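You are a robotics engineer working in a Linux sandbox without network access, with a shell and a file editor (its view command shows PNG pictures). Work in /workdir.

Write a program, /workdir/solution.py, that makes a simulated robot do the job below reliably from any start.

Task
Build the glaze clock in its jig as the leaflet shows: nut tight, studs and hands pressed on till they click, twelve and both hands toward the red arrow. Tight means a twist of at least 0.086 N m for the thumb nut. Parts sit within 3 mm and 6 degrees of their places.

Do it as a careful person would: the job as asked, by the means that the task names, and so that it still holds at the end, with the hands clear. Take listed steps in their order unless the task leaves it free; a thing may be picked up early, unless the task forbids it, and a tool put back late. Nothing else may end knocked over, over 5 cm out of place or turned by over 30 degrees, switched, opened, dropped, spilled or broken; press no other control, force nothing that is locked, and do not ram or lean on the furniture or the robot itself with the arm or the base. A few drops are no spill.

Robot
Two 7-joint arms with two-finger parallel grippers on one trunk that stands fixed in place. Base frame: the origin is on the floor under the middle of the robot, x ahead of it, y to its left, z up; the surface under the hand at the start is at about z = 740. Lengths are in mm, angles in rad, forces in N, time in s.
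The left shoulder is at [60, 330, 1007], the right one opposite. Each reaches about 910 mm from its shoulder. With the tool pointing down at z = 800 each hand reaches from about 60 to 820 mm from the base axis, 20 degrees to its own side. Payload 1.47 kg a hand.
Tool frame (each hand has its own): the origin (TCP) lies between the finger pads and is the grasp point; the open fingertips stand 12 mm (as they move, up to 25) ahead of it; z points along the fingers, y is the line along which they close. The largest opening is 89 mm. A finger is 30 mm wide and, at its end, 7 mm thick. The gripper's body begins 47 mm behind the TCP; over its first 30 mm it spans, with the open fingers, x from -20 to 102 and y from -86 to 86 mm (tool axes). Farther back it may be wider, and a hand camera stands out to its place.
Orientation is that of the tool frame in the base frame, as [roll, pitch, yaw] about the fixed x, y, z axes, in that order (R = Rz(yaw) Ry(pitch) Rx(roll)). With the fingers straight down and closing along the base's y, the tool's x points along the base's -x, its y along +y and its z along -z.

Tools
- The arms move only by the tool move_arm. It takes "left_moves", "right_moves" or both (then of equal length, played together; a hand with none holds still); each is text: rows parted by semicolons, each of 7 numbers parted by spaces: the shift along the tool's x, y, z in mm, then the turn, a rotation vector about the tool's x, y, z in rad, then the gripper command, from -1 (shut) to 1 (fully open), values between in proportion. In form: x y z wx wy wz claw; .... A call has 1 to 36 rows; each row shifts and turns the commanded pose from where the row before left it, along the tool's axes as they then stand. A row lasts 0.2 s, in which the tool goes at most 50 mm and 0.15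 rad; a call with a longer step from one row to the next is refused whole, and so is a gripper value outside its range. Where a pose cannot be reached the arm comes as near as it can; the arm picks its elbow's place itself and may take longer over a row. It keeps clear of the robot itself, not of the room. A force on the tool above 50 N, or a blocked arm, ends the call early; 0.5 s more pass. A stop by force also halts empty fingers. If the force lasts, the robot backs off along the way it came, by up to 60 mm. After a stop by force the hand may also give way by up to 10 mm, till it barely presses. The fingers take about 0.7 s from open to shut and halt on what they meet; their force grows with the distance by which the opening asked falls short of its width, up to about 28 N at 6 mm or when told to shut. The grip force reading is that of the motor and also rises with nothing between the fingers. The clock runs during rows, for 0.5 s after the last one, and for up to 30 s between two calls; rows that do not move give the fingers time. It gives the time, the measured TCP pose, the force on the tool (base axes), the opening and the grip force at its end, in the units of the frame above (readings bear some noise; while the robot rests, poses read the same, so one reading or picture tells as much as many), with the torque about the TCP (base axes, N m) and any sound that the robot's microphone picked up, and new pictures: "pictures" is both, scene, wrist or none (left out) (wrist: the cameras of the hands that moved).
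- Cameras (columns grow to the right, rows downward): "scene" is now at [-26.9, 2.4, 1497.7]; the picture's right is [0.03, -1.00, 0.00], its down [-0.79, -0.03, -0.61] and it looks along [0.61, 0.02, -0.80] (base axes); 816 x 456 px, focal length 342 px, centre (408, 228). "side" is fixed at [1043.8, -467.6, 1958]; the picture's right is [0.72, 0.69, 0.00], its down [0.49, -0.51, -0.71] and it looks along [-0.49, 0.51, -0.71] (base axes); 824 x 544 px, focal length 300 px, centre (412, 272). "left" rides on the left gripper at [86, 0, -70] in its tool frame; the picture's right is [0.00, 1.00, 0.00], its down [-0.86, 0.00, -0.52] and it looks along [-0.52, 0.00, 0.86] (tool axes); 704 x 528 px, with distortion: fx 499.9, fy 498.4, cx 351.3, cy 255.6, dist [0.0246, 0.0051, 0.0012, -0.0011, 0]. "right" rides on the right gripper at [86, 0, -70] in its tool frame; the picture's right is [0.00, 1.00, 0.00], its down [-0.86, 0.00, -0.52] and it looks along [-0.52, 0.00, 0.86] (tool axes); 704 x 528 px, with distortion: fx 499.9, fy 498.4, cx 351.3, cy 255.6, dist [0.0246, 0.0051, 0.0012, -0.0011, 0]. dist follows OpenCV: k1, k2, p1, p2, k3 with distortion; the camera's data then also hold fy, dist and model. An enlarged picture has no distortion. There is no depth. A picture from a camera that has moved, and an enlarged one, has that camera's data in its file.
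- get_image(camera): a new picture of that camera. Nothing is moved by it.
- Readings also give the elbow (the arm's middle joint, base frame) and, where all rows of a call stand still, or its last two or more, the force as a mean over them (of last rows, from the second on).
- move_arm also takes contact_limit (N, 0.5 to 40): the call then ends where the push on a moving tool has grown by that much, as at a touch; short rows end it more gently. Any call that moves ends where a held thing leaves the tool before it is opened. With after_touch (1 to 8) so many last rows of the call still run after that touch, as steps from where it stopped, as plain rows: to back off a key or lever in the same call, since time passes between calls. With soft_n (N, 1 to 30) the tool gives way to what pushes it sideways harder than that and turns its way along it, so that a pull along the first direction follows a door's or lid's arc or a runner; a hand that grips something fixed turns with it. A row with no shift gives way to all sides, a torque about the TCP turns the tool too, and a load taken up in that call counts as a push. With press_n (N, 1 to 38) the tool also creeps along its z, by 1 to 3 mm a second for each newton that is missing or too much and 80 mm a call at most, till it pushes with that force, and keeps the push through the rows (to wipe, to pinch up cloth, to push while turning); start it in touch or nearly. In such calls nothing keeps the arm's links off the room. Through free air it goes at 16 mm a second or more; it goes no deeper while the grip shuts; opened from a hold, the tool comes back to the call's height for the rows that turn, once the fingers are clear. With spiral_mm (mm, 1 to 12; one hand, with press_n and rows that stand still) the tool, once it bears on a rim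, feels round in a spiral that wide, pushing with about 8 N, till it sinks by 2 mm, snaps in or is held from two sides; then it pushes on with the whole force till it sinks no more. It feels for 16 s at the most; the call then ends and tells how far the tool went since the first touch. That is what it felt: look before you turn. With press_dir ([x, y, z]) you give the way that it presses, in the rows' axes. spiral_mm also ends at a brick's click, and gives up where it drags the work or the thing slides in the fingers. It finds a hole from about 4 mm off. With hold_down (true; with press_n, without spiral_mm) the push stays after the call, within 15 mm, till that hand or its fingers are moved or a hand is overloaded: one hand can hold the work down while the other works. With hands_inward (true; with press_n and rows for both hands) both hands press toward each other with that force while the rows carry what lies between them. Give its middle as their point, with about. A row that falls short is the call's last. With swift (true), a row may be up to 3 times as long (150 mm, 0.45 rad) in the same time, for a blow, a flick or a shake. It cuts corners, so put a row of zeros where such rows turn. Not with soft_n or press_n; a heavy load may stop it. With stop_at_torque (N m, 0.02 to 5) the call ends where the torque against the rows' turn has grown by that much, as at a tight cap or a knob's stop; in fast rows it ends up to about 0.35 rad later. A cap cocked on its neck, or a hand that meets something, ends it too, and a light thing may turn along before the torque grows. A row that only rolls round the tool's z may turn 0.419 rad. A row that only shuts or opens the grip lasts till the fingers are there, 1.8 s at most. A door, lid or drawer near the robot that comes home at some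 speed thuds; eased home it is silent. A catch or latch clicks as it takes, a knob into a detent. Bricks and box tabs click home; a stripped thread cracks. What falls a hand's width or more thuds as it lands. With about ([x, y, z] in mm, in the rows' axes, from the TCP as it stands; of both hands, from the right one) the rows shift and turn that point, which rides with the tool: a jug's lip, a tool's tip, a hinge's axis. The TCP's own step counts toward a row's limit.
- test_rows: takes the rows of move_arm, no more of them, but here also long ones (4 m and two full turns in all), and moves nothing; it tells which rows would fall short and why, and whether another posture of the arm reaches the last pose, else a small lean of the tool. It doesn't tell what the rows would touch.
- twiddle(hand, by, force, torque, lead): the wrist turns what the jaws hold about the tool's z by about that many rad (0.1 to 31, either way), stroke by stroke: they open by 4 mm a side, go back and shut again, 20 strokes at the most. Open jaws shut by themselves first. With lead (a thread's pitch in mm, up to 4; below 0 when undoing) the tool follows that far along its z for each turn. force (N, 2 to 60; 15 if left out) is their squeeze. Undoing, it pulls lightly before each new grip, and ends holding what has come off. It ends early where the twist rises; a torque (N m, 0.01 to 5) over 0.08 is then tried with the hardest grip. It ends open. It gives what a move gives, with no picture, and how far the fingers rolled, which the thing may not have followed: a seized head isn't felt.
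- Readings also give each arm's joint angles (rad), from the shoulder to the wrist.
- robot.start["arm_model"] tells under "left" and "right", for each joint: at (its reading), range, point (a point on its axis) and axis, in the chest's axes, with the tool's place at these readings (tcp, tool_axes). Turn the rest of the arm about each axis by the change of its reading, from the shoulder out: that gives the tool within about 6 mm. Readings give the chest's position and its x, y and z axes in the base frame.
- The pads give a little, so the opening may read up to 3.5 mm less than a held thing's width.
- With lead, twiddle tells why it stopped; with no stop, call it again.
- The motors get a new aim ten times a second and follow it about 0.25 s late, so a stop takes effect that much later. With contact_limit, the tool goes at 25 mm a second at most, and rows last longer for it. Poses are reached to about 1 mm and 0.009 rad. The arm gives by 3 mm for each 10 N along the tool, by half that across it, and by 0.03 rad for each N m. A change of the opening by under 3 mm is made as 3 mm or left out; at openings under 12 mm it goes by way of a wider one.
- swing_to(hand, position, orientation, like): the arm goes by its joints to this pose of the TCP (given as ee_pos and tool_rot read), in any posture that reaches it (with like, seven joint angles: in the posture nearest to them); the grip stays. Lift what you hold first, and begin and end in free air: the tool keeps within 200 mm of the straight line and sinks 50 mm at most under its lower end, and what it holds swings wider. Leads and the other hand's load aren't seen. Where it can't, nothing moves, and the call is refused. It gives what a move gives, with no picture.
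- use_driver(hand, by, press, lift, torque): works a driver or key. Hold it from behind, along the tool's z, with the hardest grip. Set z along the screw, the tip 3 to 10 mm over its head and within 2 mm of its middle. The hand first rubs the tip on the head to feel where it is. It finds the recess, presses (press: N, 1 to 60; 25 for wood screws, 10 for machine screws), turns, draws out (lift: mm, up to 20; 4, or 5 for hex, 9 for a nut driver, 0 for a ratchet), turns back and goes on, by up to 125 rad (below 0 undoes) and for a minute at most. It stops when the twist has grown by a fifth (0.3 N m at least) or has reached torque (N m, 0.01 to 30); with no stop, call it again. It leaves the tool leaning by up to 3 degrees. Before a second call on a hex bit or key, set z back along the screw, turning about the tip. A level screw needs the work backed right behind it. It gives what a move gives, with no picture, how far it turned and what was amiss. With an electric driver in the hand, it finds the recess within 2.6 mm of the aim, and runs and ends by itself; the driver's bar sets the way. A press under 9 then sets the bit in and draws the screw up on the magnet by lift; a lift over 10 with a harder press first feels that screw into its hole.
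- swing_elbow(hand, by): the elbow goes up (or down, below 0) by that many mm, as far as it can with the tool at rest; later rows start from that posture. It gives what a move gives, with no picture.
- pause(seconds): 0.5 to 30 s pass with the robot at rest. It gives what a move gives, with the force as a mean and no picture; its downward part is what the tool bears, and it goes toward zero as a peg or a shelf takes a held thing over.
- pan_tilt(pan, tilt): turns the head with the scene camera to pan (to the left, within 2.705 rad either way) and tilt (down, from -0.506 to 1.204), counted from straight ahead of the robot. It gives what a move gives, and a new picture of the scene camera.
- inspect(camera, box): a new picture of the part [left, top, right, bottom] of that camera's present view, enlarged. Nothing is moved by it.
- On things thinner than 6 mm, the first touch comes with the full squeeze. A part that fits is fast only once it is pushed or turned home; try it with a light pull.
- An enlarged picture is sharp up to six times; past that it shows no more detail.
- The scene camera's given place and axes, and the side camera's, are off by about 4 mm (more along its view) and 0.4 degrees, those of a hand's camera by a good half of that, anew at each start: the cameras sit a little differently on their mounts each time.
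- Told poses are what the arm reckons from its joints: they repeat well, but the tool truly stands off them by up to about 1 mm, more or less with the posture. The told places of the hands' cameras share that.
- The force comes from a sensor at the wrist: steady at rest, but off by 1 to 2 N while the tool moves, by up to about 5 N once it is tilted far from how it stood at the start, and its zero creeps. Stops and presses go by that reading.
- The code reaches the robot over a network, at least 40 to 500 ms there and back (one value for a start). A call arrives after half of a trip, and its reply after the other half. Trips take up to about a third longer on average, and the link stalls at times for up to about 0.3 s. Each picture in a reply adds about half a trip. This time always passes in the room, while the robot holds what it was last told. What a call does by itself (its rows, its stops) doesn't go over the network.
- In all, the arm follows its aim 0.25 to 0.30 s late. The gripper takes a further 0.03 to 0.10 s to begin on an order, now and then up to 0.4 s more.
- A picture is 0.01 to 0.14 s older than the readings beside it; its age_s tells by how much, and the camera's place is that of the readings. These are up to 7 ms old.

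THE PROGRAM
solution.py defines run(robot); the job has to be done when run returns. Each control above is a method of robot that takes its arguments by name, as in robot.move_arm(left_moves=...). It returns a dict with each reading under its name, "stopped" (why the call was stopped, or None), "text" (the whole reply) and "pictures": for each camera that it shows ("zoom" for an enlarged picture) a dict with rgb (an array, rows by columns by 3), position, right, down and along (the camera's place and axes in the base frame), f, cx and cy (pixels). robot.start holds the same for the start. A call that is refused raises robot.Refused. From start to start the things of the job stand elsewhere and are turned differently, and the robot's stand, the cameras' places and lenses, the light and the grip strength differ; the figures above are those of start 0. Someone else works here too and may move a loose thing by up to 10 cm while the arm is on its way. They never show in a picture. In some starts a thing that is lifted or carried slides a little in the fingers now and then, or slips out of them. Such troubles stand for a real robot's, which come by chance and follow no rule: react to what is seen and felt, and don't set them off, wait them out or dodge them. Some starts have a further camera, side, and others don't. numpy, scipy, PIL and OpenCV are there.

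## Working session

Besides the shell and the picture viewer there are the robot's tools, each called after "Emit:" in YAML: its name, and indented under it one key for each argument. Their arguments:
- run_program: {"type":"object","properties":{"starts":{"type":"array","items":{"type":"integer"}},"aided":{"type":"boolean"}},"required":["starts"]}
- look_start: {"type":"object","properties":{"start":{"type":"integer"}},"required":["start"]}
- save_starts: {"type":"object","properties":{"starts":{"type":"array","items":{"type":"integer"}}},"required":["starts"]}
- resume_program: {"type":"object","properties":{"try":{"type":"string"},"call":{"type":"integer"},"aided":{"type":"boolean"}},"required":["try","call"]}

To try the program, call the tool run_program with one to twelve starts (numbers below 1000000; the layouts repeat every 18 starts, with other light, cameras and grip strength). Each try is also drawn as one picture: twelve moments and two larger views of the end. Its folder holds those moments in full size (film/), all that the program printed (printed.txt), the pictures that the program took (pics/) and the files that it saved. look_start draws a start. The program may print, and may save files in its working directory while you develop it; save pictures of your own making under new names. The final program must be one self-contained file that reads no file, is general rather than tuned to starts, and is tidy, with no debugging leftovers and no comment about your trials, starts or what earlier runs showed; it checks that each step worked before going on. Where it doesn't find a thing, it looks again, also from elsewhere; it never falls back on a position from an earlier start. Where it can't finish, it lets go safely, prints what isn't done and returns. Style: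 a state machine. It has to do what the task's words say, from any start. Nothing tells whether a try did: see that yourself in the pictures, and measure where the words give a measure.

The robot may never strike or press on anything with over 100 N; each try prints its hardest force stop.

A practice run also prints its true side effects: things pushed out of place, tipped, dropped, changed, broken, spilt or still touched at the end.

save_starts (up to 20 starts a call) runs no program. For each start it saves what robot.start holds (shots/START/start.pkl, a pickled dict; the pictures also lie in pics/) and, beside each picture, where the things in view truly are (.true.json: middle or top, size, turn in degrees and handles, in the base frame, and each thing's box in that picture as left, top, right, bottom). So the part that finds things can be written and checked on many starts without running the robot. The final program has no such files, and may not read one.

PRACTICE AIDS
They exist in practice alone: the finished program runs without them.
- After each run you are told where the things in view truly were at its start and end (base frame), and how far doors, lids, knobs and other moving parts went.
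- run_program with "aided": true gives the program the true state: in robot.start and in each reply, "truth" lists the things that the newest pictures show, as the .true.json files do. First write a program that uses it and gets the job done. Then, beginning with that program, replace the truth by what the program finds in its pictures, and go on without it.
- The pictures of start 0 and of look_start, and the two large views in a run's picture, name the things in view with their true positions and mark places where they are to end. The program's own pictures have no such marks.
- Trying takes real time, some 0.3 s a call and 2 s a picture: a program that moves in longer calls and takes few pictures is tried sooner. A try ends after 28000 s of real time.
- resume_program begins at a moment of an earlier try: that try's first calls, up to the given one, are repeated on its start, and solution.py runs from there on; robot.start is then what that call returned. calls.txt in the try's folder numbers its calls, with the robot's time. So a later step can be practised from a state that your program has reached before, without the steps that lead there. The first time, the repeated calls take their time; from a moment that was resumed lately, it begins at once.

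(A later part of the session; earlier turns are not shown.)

```bash
cd /workdir && cat src/75_handling.py
```

```text
# --------------------------------------------------------------------------
# Ways of taking a part
# --------------------------------------------------------------------------

@dataclass(eq=False)
class Grip:
    """A pose of the tool in which its fingers shut on a part."""
    cost: float
    arm: Arm
    tool: np.ndarray
    width: float
    gap: float = 10.0             # how much wider than the part the fingers come down
    slide: float = 0.0            # they come down that far along the tool's x, and slide back
    goal: np.ndarray = None       # the tool's pose with the part in its place
    up: tuple = (0, 0, 1)         # the side that they come from
    room: float = 0.0             # how clear of other things they stay

    @property
    def opening(self):
        return self.width + self.gap

    def landing(self, tool):
        return tool @ pose(self.slide * X)

    def over(self, tool, height):
        return shifted(tool, height * np.array(self.up))


def fingers_at(point, yaw, width, pitch=0.0, along=0.0):
    """The tool whose fingertips reach down to a point's height, and lie over it that far along x."""
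    rotation = pointing_down(yaw, pitch)
    rise = FINGER_HALF_WIDTH * abs(math.sin(pitch)) + along * math.sin(pitch)
    return pose(point + rise * Z - rotation @ (along, 0, tip_ahead(width)), rotation)


def strain(arm, tool):
    """A cost for rolling the wrist far from the middle of its range."""
    return 0.3 * arm.posture(tool)[1] ** 2


def movement_grips(arms, frame, seat):
    """By the bush; a leaning hand reaches farther, and nearer to its own shoulder."""
    for arm, yaw, pitch in product(arms, all_yaws(30), (0, 0.2, -0.2, 0.35, -0.35)):
        grip = fingers_at((CASE_HEIGHT + 3) * Z, yaw, 2 * BUSH_RADIUS, pitch, -20 * pitch)
        yield Grip(strain(arm, frame @ grip) + strain(arm, seat @ grip) + 3 * arms.index(arm)
                   + 30 * abs(pitch), arm, frame @ grip, 2 * BUSH_RADIUS, 16, goal=seat @ grip,
                   up=frame[:3, 2])


def face_grips(arms, frame, seat):
    """By the rim."""
    width = RIM_OUTSIDE - RIM_INSIDE
    for arm, at, side in product(arms, all_yaws(15), (1, -1)):
        grip = fingers_at((RIM_INSIDE + width / 2) * toward(at) - 0.3 * Z, at + side * math.pi / 2,
                          width)
        yield Grip(strain(arm, frame @ grip) + strain(arm, seat @ grip) + 3 * arms.index(arm), arm,
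                   frame @ grip, width, 16, goal=seat @ grip, up=frame[:3, 2])


def fitting_grips(arms, fitting, frame, seat, lowest):
    """By the hub, with a blade between the fingers; the fingertips stay above lowest."""
    width = 2 * fitting.radius
    tips = max(fitting.tips, lowest - frame[2, 3])
    for arm, pitch in product(arms, (0, 0.1, 0.2, 0.3)):
        if fitting.blade:
            yaws = [(yaw_of(frame) + flip, yaw_of(seat) + flip) for flip in (0, math.pi)]
        else:
            yaws = [(arm.facing(place(frame)) + roll, arm.facing(place(seat)))
                    for roll in all_yaws(20)]
        for pair in yaws:
            tool, goal = [fingers_at(place(end) + tips * Z, yaw, width, pitch, -9 * (pitch > 0))
                          for end, yaw in zip((frame, seat), pair)]
            yield Grip(strain(arm, tool) + strain(arm, goal) + 12 * pitch + 0.5 * arms.index(arm),
                       arm, tool, width, goal=goal)


def peg_grip(arm, frame, floor):
    """A lying stud by its peg, with the shoulder against the fingers' edges."""
    tool = fingers_at(at_height(place(frame), floor + 2.5), heading(-frame[:3, 2]), 2 * PEG_RADIUS,
                      along=0.8 - FINGER_HALF_WIDTH)
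    return Grip(-6, arm, tool, 2 * PEG_RADIUS, gap=5, slide=3.6)


def head_grips(arms, frame, floor):
    """A stud in any pose, only to lay it down elsewhere; best across its axis.

    One that stands on its dome is best held at the edge that the tool can be tipped over.
    """
    stances = [(0, along) for along in (0, 5, -5, 9, -9)] + [
        (side * pitch, -side * along) for side in (1, -1)
        for pitch, along in ((0.17, 4), (0.17, 9), (0.35, 11), (0.52, 12.5), (0.75, 14.5))]
    middle, axis = apply(frame, STUD_MIDDLE), frame[:3, 2]
    on_dome = axis[2] < -0.5
    for yaw in heading(axis) + all_yaws(15):
        across = toward(yaw + math.pi / 2)
        reach = (apply(frame, STUD_POINTS) - middle) @ across
        centre = middle + across * (reach.max() + reach.min()) / 2
        skew = math.asin(min(abs(across @ axis), 1))
        for arm, (pitch, along) in product(arms, stances):
            tool = fingers_at(at_height(centre, floor + 1.8), yaw, np.ptp(reach), pitch, along)
            cost = (1.5 * abs(math.sin(2 * skew)) + 0.6 * skew + 3 * abs(pitch)
                    + (abs(along + 9) / 4 - 3 * axis @ toward(yaw) if on_dome else abs(along) / 12)
                    + 0.5 * strain(arm, tool) + 0.7 * arms.index(arm))
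            for gap, tight in ((9, 0), (5, 1.5)):
                yield Grip(cost + tight, arm, tool, np.ptp(reach), gap)


# --------------------------------------------------------------------------
# Taking parts, and setting them down
# --------------------------------------------------------------------------

NUDGE = 36.0


class Handlers(Crew):
    """The crew, handling parts."""

    def room(self, tool, opening, without=(), heights=(0, 6, 14, 30, 50), up=Z):
        """How clear of things a hand stays as it comes straight down to a pose."""
        points = apply(tool, hand_points(opening)) + np.array(heights)[:, None, None] * up
        return min(self.bench.clearance(points, without).min(),
                   points[..., 2].min() - TABLE_Z + 5)

    def best_grip(self, part, grips):
        """The best of these grips, if any: clear of things, in reach, and not one that has failed."""
        best, least = None, math.inf
        for grip in sorted(grips, key=lambda grip: grip.cost):
            if grip.cost >= least:
                break
            ends = [tool for tool in (grip.tool, grip.goal) if tool is not None]
            if not all(grip.arm.nears(tool) for tool in ends):
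                continue
            grip.room = min(self.room(tool, grip.opening, (part,), up=grip.up)
                            for tool in (grip.tool, grip.landing(grip.tool)))
            if part is FACE:
                grip.room = min(grip.room, self.room(grip.goal, grip.opening, (part,)))
            failures = sum(np.abs(tool - grip.tool)[:3].max(0) @ (1, 1, 1, 0.05) < 0.8
                           for tool in self.failed_grips)
            cost = grip.cost + 0.45 * max(5 - grip.room, 0) ** 2 + 4 * failures
            if grip.room > -5 and cost < least and all(grip.arm.reaches(lifted(tool, up))
                                                       for tool in ends for up in (0, 60)):
                best, least = grip, cost
        note(f"      grip for {part.name} " + (f"cost {best.cost:.1f} -> {least:.1f} room {best.room:.1f} {best.arm.side} slide {best.slide} width {best.width:.1f} gap {best.gap} lean {np.linalg.norm(best.arm.posture(best.tool)[0]):.2f} roll {best.arm.posture(best.tool)[1]:.2f}" if best else "none"))
        return best

    def shut_on(self, part, grip):
        """Shuts the fingers on a part, after a last look from just above it; gives the tool's pose."""
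        if grip is None:
            raise Setback(f"no hand can get at the {part.name}")
        arm, known = grip.arm, self.bench[part]
        wide = grip.opening + 28
        height = 30 if self.room(grip.tool, wide, (part,), (30, 45), grip.up) > 3 else 58
        self.travel(arm, grip.over(grip.tool, height), wide)
        view = arm.view()
        turning = 0 if part in (WASHER, NUT) else 0.06
        fit = fit_outline([view], known, part.outline, [2, 2, 0, 0, 0, turning], [3, 2, 1, 0.5],
                          axes=np.eye(3))
        note("take " + part.name, view, fit, part.outline)
        note(f"      moved by {np.round(place(fit.frame) - place(known), 2)}")
        if fit.share < 0.35:
            raise Setback(f"the {part.name} is no longer where it was")
        self.bench[part] = fit.frame
        self.failed_grips.append(grip.tool)
        tool = fit.frame @ inverse(known) @ grip.tool
        arm.grip(grip.opening)
        arm.move(grip.over(grip.landing(tool), 20), step=CAREFUL)
        if arm.feel_to(grip.landing(tool)) > 2.5:
            raise Setback(f"the fingers met something beside the {part.name}")
        if grip.slide:
            arm.feel_to(tool)
        arm.grip(SHUT)
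        if not arm.holds(grip.width):
            raise Setback(f"the fingers missed the {part.name}")
        return tool

    def take(self, part, grip):
        tool, frame = self.shut_on(part, grip), self.bench.frames.pop(part)
        grip.arm.load = Load(part, inverse(tool) @ frame, frame, grip.width)

    @staticmethod
    def check_load(arm):
        if arm.empty:
            raise Setback(f"the {arm.load.part.name} has left the fingers")

    def show_load(self, arm, seat, height):
        """Holds the load over its seat and measures how it lies in the fingers; gives the view.

        Where that differs much from what was thought, it is put right and measured anew.
        """
        load = arm.load
        for attempt in range(3):
            goal = lifted(seat, height) @ inverse(load.held)
            if attempt:
                arm.move(goal, step=load.step)
            else:
                self.travel(arm, goal)
            self.check_load(arm)
            view, tool = arm.view(), arm.tool
            fit = load.fit(view, tool)
            note("held " + load.part.name, view, fit, load.part.outline)
            note(f"      held change {np.round(place(inverse(tool) @ fit.frame) - place(load.held), 2)} {np.round(turn_vector((inverse(tool) @ fit.frame @ inverse(load.held))[:3, :3]), 3)}")
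            if fit.share < 0.45:
                if len(self.failed_grips) < 3:
                    raise Setback(f"the {load.part.name} does not show as it was taken")
                break
            settled = lies_near(fit.frame, tool @ load.held, 3.5, 0.1)
            load.held = inverse(tool) @ fit.frame
            if load.askew or not arm.reaches(seat @ inverse(load.held), 0):
                raise Setback(f"the {load.part.name} has turned too far in the fingers")
            if settled:
                break
        return view.less(load.part.solids(tool @ load.held))

    def lower(self, arm, seat, height):
        """Feels the load down onto its seat from that height; where it catches, it is eased about.

        The face would be prised out of the fingers by rubbing, so it is lifted and tried again.
        """
        part, goal = arm.load.part, seat @ inverse(arm.load.held)
        force = 5 if part is FACE else 3

        def left():
            self.check_load(arm)
            note(f"      seat miss {np.round(place(arm.tool) - place(goal), 2)}")
            return arm.tool[2, 3] - goal[2, 3]

        arm.move(lifted(goal, height), step=arm.load.step)
        arm.feel_to(lifted(goal, -1.5), force)
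        shifts = [np.zeros(3), *ring(2.2, 4)] if part is FACE else [np.zeros(3), *ring(1.3, 5),
                                                                    *ring(2.4, 8)]
        while (before := left()) > part.caught:
            if not shifts:
                raise Setback(f"the {part.name} does not go into its place")
            aside = shifted(goal, shifts.pop(0))
            if part is FACE:
                arm.play(arm.between(arm.aim, lifted(aside, before + 7), FEELING))
                arm.feel_to(lifted(aside, -1.5), force)
            else:
                arm.rub(place(aside))
                if part.caught < left() < before - 1.5:
                    arm.feel_to(lifted(arm.aim, -1.5 - left()), force)

    def let_go(self, arm, gap):
        """Opens the fingers, notes where the load is left, and rises clear of it."""
        load = arm.load
        self.bench[load.part], arm.load = arm.tool @ load.held, None
        arm.grip(load.width + gap)
        arm.back_off(45 * Z)

    def lay_down(self, arm, tool, height, gap):
        """Sets the load down with the tool in that pose, feeling its way from that height."""
        self.travel(arm, lifted(tool, height))
        arm.feel_to(tool, 5 if arm.load.part is FACE else 3)
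        self.let_go(arm, gap)

    def nudge(self, stud):
        """Draws a stud toward open ground, with the shut fingertips on its back."""
        bench, frame = self.bench, self.bench[stud]
        middle, points = apply(frame, STUD_MIDDLE), apply(frame, STUD_POINTS)
        top = points[points[:, 2] > points[:, 2].max() - 0.5].mean(0)
        ways = []
        for arm, yaw, side in product(self.arms, all_yaws(15), (1, -1)):
            tool, way = fingers_at(top, yaw + (side < 0) * math.pi, SHUT, along=9 * side), toward(yaw)
            room = bench.clearance(middle + np.outer((4, 10, 20, NUDGE), way), (stud,))
            if (middle + NUDGE * way)[0] > bench.area()[0][0] + 25:
                ways.append((strain(arm, tool) - np.minimum(room, 30).mean(), arm, tool, way))
        for _, arm, tool, way in sorted(ways, key=lambda way: way[0]):
            ends = (tool, shifted(tool, NUDGE * way))
            if all(arm.reaches(end) and self.room(end, SHUT, bench.loose_studs()) > 1 for end in ends):
                self.travel(arm, lifted(tool, 30), SHUT)
                arm.move(lifted(tool, 9), step=CAREFUL)
                arm.feel_to(lifted(tool, -3), 2)
                note(f"      nudge from {np.round(middle)} along {np.round(way, 2)} axis {np.round(frame[:3, 2], 2)} top at {arm.tool[2, 3] - tool[2, 3]:.1f}")
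                arm.rub(place(ends[1]), 3, 8)
                note(f"      ends at {arm.tool[2, 3] - tool[2, 3]:.1f}")
                arm.back_off(45 * Z)
                bench[stud] = shifted(frame, NUDGE / 2 * way)
                return
        raise Setback(f"the {stud.name} is hemmed in")

    def free_spots(self, near, picker):
        """Open places on the table where the picker can take a stud, the best first."""
        jig = self.bench[JIG]
        spots = at_height(grid(150, 420, 14) + jig[:2, 3] - (15, 0), TABLE_Z + 5)
        room = np.minimum(self.bench.clearance(spots),
                          np.linalg.norm(spots[:, :2] - jig[:2, 3], axis=1) - RIM_OUTSIDE - 8)
        for barred in self.barred_spots:
            room[np.linalg.norm(spots - barred, axis=1) < 70] = 0
        reach, *parked = (np.linalg.norm((spots - point)[:, :2], axis=1) for point in
                          (picker.chain.shoulder, picker.parking, picker.other_parking))
        cost = (np.linalg.norm(spots - near, axis=1) / 100 + np.maximum(56 - room, 0) / 4
                + np.maximum(np.abs(reach - 500) - 160, 0) / 5
                + np.maximum(280 - np.minimum(*parked), 0) / 5)
        return spots[np.argsort(cost)[:60]]

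    def shift_stud(self, arm, picker):
        """Lays the held stud on its side in an open place, turned to suit the picker."""
        load = arm.load
        stud = apply(load.held, STUD_POINTS)
        body = np.concatenate([stud, hand_points(load.width)])

        def awkwardness(pitch):
            up = pointing_down(0, pitch)[2]
            drop = (stud @ up).min() - (body @ up).min()
            return 4 * max(abs(up @ load.held[:3, 2]) - 0.2, 0) + drop / 5 + 0.7 * abs(pitch)

        pitch = min(np.arange(-0.52, 0.95, 0.13), key=awkwardness)
        lowest = ((body - place(load.held)) @ pointing_down(0, pitch)[2]).min()
        for spot in self.free_spots(place(load.source), picker):
            ways = []
            for yaw in wrap(all_yaws(20)):
                rotation = pointing_down(yaw_of(arm.aim) + yaw, pitch)
                tool = pose(at_height(spot, TABLE_Z + 0.6 - lowest) - rotation @ place(load.held),
                            rotation)
                again = peg_grip(picker, tool @ load.held, TABLE_Z)
                ways.append((0.3 * abs(yaw) + strain(arm, tool)
                             + 3 * max(abs(picker.posture(again.tool)[1]) - 1.9, 0), tool, again))
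            for _, tool, again in sorted(ways, key=lambda way: way[0])[:8]:
                if (min(self.room(tool, load.width + 6), self.room(again.tool, 24)) > 5
                        and all(hand.reaches(lifted(stance, up), 20) for up in (0, 60)
                                for hand, stance in ((arm, tool), (picker, again.tool)))):
                    try:
                        return self.lay_down(arm, tool, 22, 6)
                    except Setback:
                        self.barred_spots.append(spot)
                        raise
        raise Setback(f"there is no room to lay the {load.part.name} down")
```

```bash
cd /workdir && sed -n 205,225p runs/020_start65/log.txt | cut -c1-260; cat src/60_arm.py
```

```text
NUDGED green stud by [ 1. -1.  0.] axis [ 0.7  0.7 -0. ] room 6.9 -> 6.9
== NEXT_PART green stud
   170.6 r move6  p[456.2, -336.4, 827.9] w88.9 F[0.0, 0.3, 0.3] q[0.6, 0.3, 0.2] e26 
      saw orange stud [ 529.4 -403.   748. ] axis [ 0.97  0.26 -0.03] merit 0.86 score 1.53
      saw white stud [ 482.  -372.1  745.9] axis [-0.2  -0.52  0.83] merit 0.94 score 1.40
      saw brown stud [ 494.7 -336.1  748. ] axis [ 0.57  0.82 -0.03] merit 0.70 score 1.22
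      saw black stud [ 383.8 -316.   748. ] axis [ 0.64 -0.77 -0.03] merit 0.95 score 1.66
n018_located_brown_stud at [ 494.7 -336.1  748. ]
      grip for brown stud cost 0.1 -> 0.1 room 6.9 right slide 0.0 width 15.9 gap 9 lean 0.00 roll 0.96
   173.1 r move4  p[505.6, -332.5, 810.6] w0.0 F[0.0, -0.3, -0.2] q[0.7, -0.3, 0.7] e44 
   174.2 r move2  p[505.8, -333.5, 788.4] w0.0 F[0.0, 0.1, 0.0] q[0.7, -0.3, 0.6] e54 
   175.9 r move4 {'contact_limit': 2} p[505.4, -333.3, 780.1] w0.0 F[0.1, -0.2, 0.0] q[0.7, -0.4, 0.6] e57 stopped in row 4 (right hand): the force on the tool changed by as much as was asked; the commanded pose now lies on the row's line, as far along as the 
      nudge from [ 499. -331.  748.] along [-1.  0.  0.] axis [ 0.57  0.82 -0.03] top at 0.1
   178.0 r move8 {'press_n': 3} p[480.4, -332.5, 780.3] w0.0 F[-0.3, -0.8, 1.5] q[0.7, -0.3, 0.5] e46 stopped in row 7 (right hand): the force on the tool passed its limit at 50 N (the readings are from after the stop); the commanded pose is now the measured o
      ends at 0.3
   179.0 r move1  p[481.0, -332.5, 825.4] w0.0 F[-0.1, 0.0, -0.3] q[0.8, -0.1, 0.7] e21 
   180.2 r move3  p[438.6, -335.5, 827.2] w88.9 F[0.0, 0.0, -0.4] q[0.7, 0.5, 0.2] e37 
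      saw orange stud [ 524.8 -402.2  752.1] axis [ 0.89  0.   -0.46] merit 0.45 score 0.80
      saw white stud [ 477.3 -380.6  748. ] axis [ 0.47  0.88 -0.03] merit 0.95 score 1.65
      saw brown stud [ 486.1 -330.2  748. ] axis [ 0.48  0.88 -0.03] merit 0.77 score 1.26
      saw black stud [ 383.6 -316.1  748. ] axis [ 0.63 -0.78 -0.03] merit 0.93 score 1.68

# --------------------------------------------------------------------------
# One arm
# --------------------------------------------------------------------------

ROWS_IN_A_CALL = 36
FAST, CAREFUL, FEELING = 46.0, 20.0, 3.0          # mm in a row
SHUT = 0.0
WRIST_LENGTH = 200.0
LEFT_PARKING = np.array([300.0, 530.0, 960.0])    # the right hand's place lies opposite


class Setback(Exception):
    """A step did not work out; it may work when it is tried again."""


class OutOfReach(Setback):
    """No arm can take up a pose."""


@dataclass
class Load:
    """What a hand holds."""
    part: object
    held: np.ndarray      # its frame in the tool frame
    source: np.ndarray    # its frame where it was taken
    width: float

    def __post_init__(self):
        self.first_axis = self.held[:3, 2]

    @property
    def askew(self):
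        return angle_between(self.held[:3, 2], self.first_axis) > self.part.askew

    @property
    def step(self):
        """The face hangs to one side of the fingers, and every jolt tips it further."""
        return CAREFUL / 2 if self.part is FACE else CAREFUL

    @property
    def margin(self):
        """The room that it needs on its way, as it may sag or slide."""
        return {MOVEMENT: 30, FACE: 45}.get(self.part, 0)

    def points(self):
        points = [solid.hull()[::2] for solid in self.part.solids(self.held)]
        if self.part is FACE:
            points.append(apply(self.held, at_height(grid(56, 56, 8), -DIAL_THICKNESS)))
        return np.concatenate(points)

    def fit(self, view, tool):
        """Finds it in the fingers, where it may have slid or swung about the pads."""
        def guess(slid, swung=0.0, along=0.0):
            pads = pose((tip_ahead(self.width) - 6) * Z)
            return tool @ pads @ pose((along, 0, slid), turn(swung * Y)) @ inverse(pads) @ self.held

        def fit_from(frame, play):
            return fit_outline([view], frame, self.part.outline, play, [4, 2, 1, 0.5, 0.5],
                               axes=tool[:3, :3])

        steady = fit_from(guess(0), self.part.play)
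        if self.part is FACE:
            slips = product(range(0, 17, 4), np.linspace(-0.6, 0.6, 19), range(-12, 13, 4))
            fits = [FACE.fit_anyhow(view, [guess(*slip) for slip in slips])]
        else:
            slips = product(range(0, 29 if self.part is MOVEMENT else 9, 4),
                            np.linspace(-0.4, 0.4, 9), (-4, 0, 4))
            play = np.maximum(self.part.play, (5, 0, 5, 0, .2, 0))
            fits = [fit_from(guess(*slip), play) for slip in slips]
        share, gain = self.part.proof
        better = [fit for fit in fits if fit.share > share and fit.seen > 0.6 * steady.seen
                  and fit.closeness > steady.closeness + gain]
        return max(better, key=lambda fit: fit.closeness, default=steady)


class Chain:
    """The arm's joints, to know what it reaches with its elbow up."""

    def __init__(self, start, side):
        model, chest = start["arm_model"][side], np.array(start["chest axes"]).T
        self.angles, self.limits = np.array(model["at"]), np.array(model["range"])
        self.points = np.array(model["point"]) @ chest.T + start["chest position"]
        self.axes = unit(np.array(model["axis"]) @ chest.T)
        self.tool = pose(chest @ model["tcp"] + start["chest position"],
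                         Rotation.from_matrix(chest @ np.array(model["tool_axes"]).T).as_matrix())
        self.shoulder = self.points[0]

    def forward(self, angles):
        frame, points, axes = np.eye(4), [], []
        for point, axis, change in zip(self.points, self.axes, angles - self.angles):
            points.append(apply(frame, point))
            axes.append(frame[:3, :3] @ axis)
            rotation = turn(axis * change)
            frame = frame @ pose(point - rotation @ point, rotation)
        return frame @ self.tool, np.array(points), np.array(axes)

    def solve(self, target):
        """The joint angles for a pose of the tool, or None."""
        wrist = apply(target, -WRIST_LENGTH * Z) - self.shoulder
        angles = np.array([np.sign(self.axes[0, 2]) * heading(wrist), 0.4, 0, 1.7, 0, 1.3, 0])
        tool, _, axes = self.forward(angles)
        left = tool[:3, :3].T @ target[:3, :3]
        angles[6] = (math.atan2(left[1, 0] - left[0, 1], left[0, 0] + left[1, 1])
                     * np.sign(axes[6] @ tool[:3, 2]))
        free = [0, 1, 3, 4, 5, 6]
        for _ in range(40):
            tool, points, axes = self.forward(angles)
            error = np.r_[(place(target) - place(tool)) / 300,
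                          turn_vector(target[:3, :3] @ tool[:3, :3].T)]
            if np.abs(error).max() < 3e-4:
                angles[6] = wrap(angles[6])
                within = (angles > self.limits[:, 0] + 0.12) & (angles < self.limits[:, 1] - 0.12)
                return angles if within.all() else None
            rates = np.r_[np.cross(axes, place(tool) - points).T / 300, axes.T][:, free]
            step = rates.T @ np.linalg.solve(rates @ rates.T + 3e-4 * np.eye(6), error)
            angles[free] += step * min(1, 0.5 / np.abs(step).max())
        return None


class Arm:
    """Moves one hand, and keeps track of the pose and the opening last asked of it."""

    def __init__(self, robot, readings, side):
        self.robot, self.readings, self.side = robot, readings, side
        self.sign = 1 if side == "left" else -1
        self.chain = Chain(robot.start, side)
        self.parking, self.other_parking = (LEFT_PARKING * (1, sign, 1)
                                            for sign in (self.sign, -self.sign))
        self.aim, self.opening = self.tool, self.width
        self.told_mount = inverse(self.tool) @ told_camera(robot.start["pictures"][side])
        self.mount, self.mount_share, self.gain = self.told_mount, 0.0, None
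        self.load = None
        self.clicked = False          # whether a part has been heard to go home
        self.pops = []                # where the hand was when one was heard to come loose

    @property
    def tool(self):
        return pose(self.readings[self.side + "_ee_pos"],
                    Rotation.from_euler("xyz", self.readings[self.side + "_tool_rot"]).as_matrix())

    @property
    def width(self):
        return float(self.readings[self.side + "_width"])

    @property
    def empty(self):
        """Whether the fingers have shut on nothing."""
        return self.width < 1.5

    @property
    def wound(self):
        """How far the last joint has rolled the hand, counted like a yaw."""
        sense = -np.sign(self.chain.axes[6] @ self.chain.tool[:3, 2])
        return sense * self.readings[self.side + "_joint angles"][6]

    @property
    def flipped(self):
        """Whether the wrist has gone over to its other side, where it reaches less far."""
        return abs(self.readings[self.side + "_joint angles"][4]) > 1.9

    @property
    def twisted(self):
        """Whether the upper arm or the forearm has wound far round itself."""
        return abs(self.readings[self.side + "_joint angles"][2]) > 0.6 or self.flipped

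    @property
    def elbow_aside(self):
        """How far the elbow has wandered from straight over the line to the wrist."""
        wrist = apply(self.tool, -WRIST_LENGTH * Z)
        elbow = self.readings[self.side + "_elbow"] - self.chain.shoulder
        return abs(elbow @ toward(self.facing(wrist) + math.pi / 2))

    def call(self, control, **arguments):
        try:
            reply = getattr(self.robot, control)(**arguments)
        except self.robot.Refused as refusal:
            raise Setback(f"{control} was refused: {refusal}") from refusal
        heard = " ".join(line for line in reply["text"].splitlines() if line.startswith("heard"))
        self.clicked |= "snap" in heard or "click" in heard
        if "pop" in heard:
            self.pops.append(place(self.tool))
        self.readings.update(reply)
        if "leant on" in reply["text"]:
            reply["stopped"] = "stopped, as it leant on something"
        return reply

    def nears(self, target):
        """A quick first test of reach; hand and wrist have to keep away from the other hand."""
        return (np.linalg.norm(apply(target, -WRIST_LENGTH * Z) - self.chain.shoulder) < 800 and
                all(flat_distance(apply(target, -back * Z), self.other_parking) > 240
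                    for back in (0, 1.5 * WRIST_LENGTH)))

    def reaches(self, target, spare=8.0):
        outward = toward(heading(place(target) - self.chain.shoulder))
        return self.nears(target) and self.chain.solve(shifted(target, spare * outward)) is not None

    def facing(self, point):
        """The yaw of the tool there that leaves the wrist in the middle of its range."""
        return heading(point - self.chain.shoulder)

    def posture(self, frame):
        """A tool's lean from straight down, and its roll away from the middle of the range."""
        lean = turn_onto(-Z, frame[:3, 2])
        return turn_vector(lean), wrap(heading(lean.T @ frame[:3, 0]) - self.facing(place(frame)))

    def between(self, first, last, step):
        """Poses on the straight way from first to last, one a row; the wrist never winds over."""
        (lean, roll), (end_lean, end_roll) = self.posture(first), self.posture(last)
        if not self.flipped:
            roll = self.wound + wrap(roll - self.wound)
        if np.linalg.norm(turn_vector(first[:3, :3].T @ last[:3, :3])) < 0.5:
            end_roll = roll + wrap(end_roll - roll)
        swing = wrap(self.facing(place(last)) - self.facing(place(first)))
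        turning = np.linalg.norm(end_lean - lean) + abs(end_roll - roll + swing)
        count = math.ceil(max(np.linalg.norm(place(last) - place(first)) / step,
                              turning / (0.14 * min(1.0, step / CAREFUL)), 1e-3))
        yaw = self.facing(place(first)) + roll
        return [pose(place(first) + part * (place(last) - place(first)),
                     turn(lean + part * (end_lean - lean))
                     @ pointing_down(yaw + part * (end_roll - roll + swing)))
                for part in np.arange(1, count + 1) / count]

    def play(self, poses, **options):
        """Runs one row for each pose; gives the reply."""
        for first in range(0, len(poses), ROWS_IN_A_CALL):
            rows = []
            for target in poses[first:first + ROWS_IN_A_CALL]:
                step, self.aim = inverse(self.aim) @ target, target
                numbers = (*place(step), *turn_vector(step[:3, :3]), self.opening / 44.5 - 1)
                rows.append(" ".join(f"{number:.5f}" for number in numbers))
            reply = self.call("move_arm", **{self.side + "_moves": "; ".join(rows)}, **options)
            if reply["stopped"] or "press_n" in options:
                self.aim = self.tool
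                break
        return reply

    def move(self, *targets, step=FAST, opening=None):
        """Goes through free air by these poses."""
        if opening is not None:
            self.opening = opening
        poses = [self.aim]
        for target in targets:
            poses += self.between(poses[-1], target, step)
        reply = self.play(poses[1:])
        for _ in range(3):
            if reply["stopped"]:
                raise Setback(f"the {self.side} arm was {reply['stopped']}")
            miss = inverse(self.aim) @ self.tool
            turned = turn_vector(miss[:3, :3])
            if np.linalg.norm(place(miss)) < 1.6 and np.linalg.norm(turned) < 0.015:
                self.aim = self.aim @ pose(0.4 * place(miss), turn(0.4 * turned))
                return
            reply = self.play([self.aim])
            self.aim = self.tool
            if not reply["stopped"]:
                reply = self.play(self.between(self.aim, targets[-1], min(step, CAREFUL)))
        self.aim = self.tool
        raise Setback(f"the {self.side} arm fell short of its goal")

    def swing(self, target):
        """Goes by the joints, into the posture with the elbow up."""
        angles = self.chain.solve(target)
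        orientation = Rotation.from_matrix(target[:3, :3]).as_euler("xyz")
        self.call("swing_to", hand=self.side, position=place(target).tolist(),
                  orientation=orientation.tolist(), like=angles.tolist())
        self.aim = target

    def raise_elbow(self):
        self.call("swing_elbow", hand=self.side, by=400)

    def feel_to(self, target, force=5.0):
        """Goes slowly to a pose, or till it touches; tells how far from the pose it ended."""
        self.play(self.between(self.aim, target, FEELING), contact_limit=force)
        return float(np.linalg.norm(place(self.tool) - place(target)))

    def grip(self, opening):
        self.opening = opening
        self.play([self.aim])
        return self.width

    def holds(self, width):
        return not self.empty and width - 4.5 < self.width < width + 3

    def back_off(self, way):
        """Leaves the work, and finds out where a press has left its aim."""
        self.play(self.between(self.aim, shifted(self.aim, way), self.load.step if self.load else FAST))
        if np.linalg.norm(place(self.aim) - place(self.tool)) > 1.2:
            self.aim = self.tool

    def press(self, force):
        """Pushes straight down; the aim leans inward, as the arm gives way outward."""
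        way = unit(-Z - 0.2 * toward(self.facing(place(self.aim))))
        self.play([self.aim] * 3, press_n=force, press_dir=(self.aim[:3, :3].T @ way).tolist())

    def press_till_click(self, forces):
        """Presses harder and harder till it clicks, and then eases off."""
        for force in forces:
            if not self.clicked:
                self.press(force)
        self.press(3)

    def rub(self, point, force=5, rows=3):
        """Slides the tool over that point while it bears down lightly."""
        way = at_height(point - place(self.aim), 0)
        self.play([shifted(self.aim, way * (row + 1) / rows) for row in range(rows)], press_n=force,
                  press_dir=(self.aim[:3, :3].T @ -Z).tolist())

    def calibrate(self, picture):
        """Learns the camera's true place and its white balance, if the picture shows them."""
        mount, share = find_mount(picture)
        if share > max(self.mount_share, 0.4):
            self.mount, self.mount_share = mount, share
        gain = table_gain(picture)
        if gain is not None:
            self.gain = gain

    def view(self, calibrating=False):
        """A new picture of the hand's camera."""
        picture = self.call("get_image", camera=self.side)["pictures"][self.side]
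        if calibrating:
            self.calibrate(picture)
        tool = told_camera(picture) @ inverse(self.told_mount)
        view = View(picture, tool @ self.mount, 1 / 255 if self.gain is None else self.gain)
        for side in (-1, 1):
            view.hide(apply(tool, finger_corners(self.width, side)))
        return view
```

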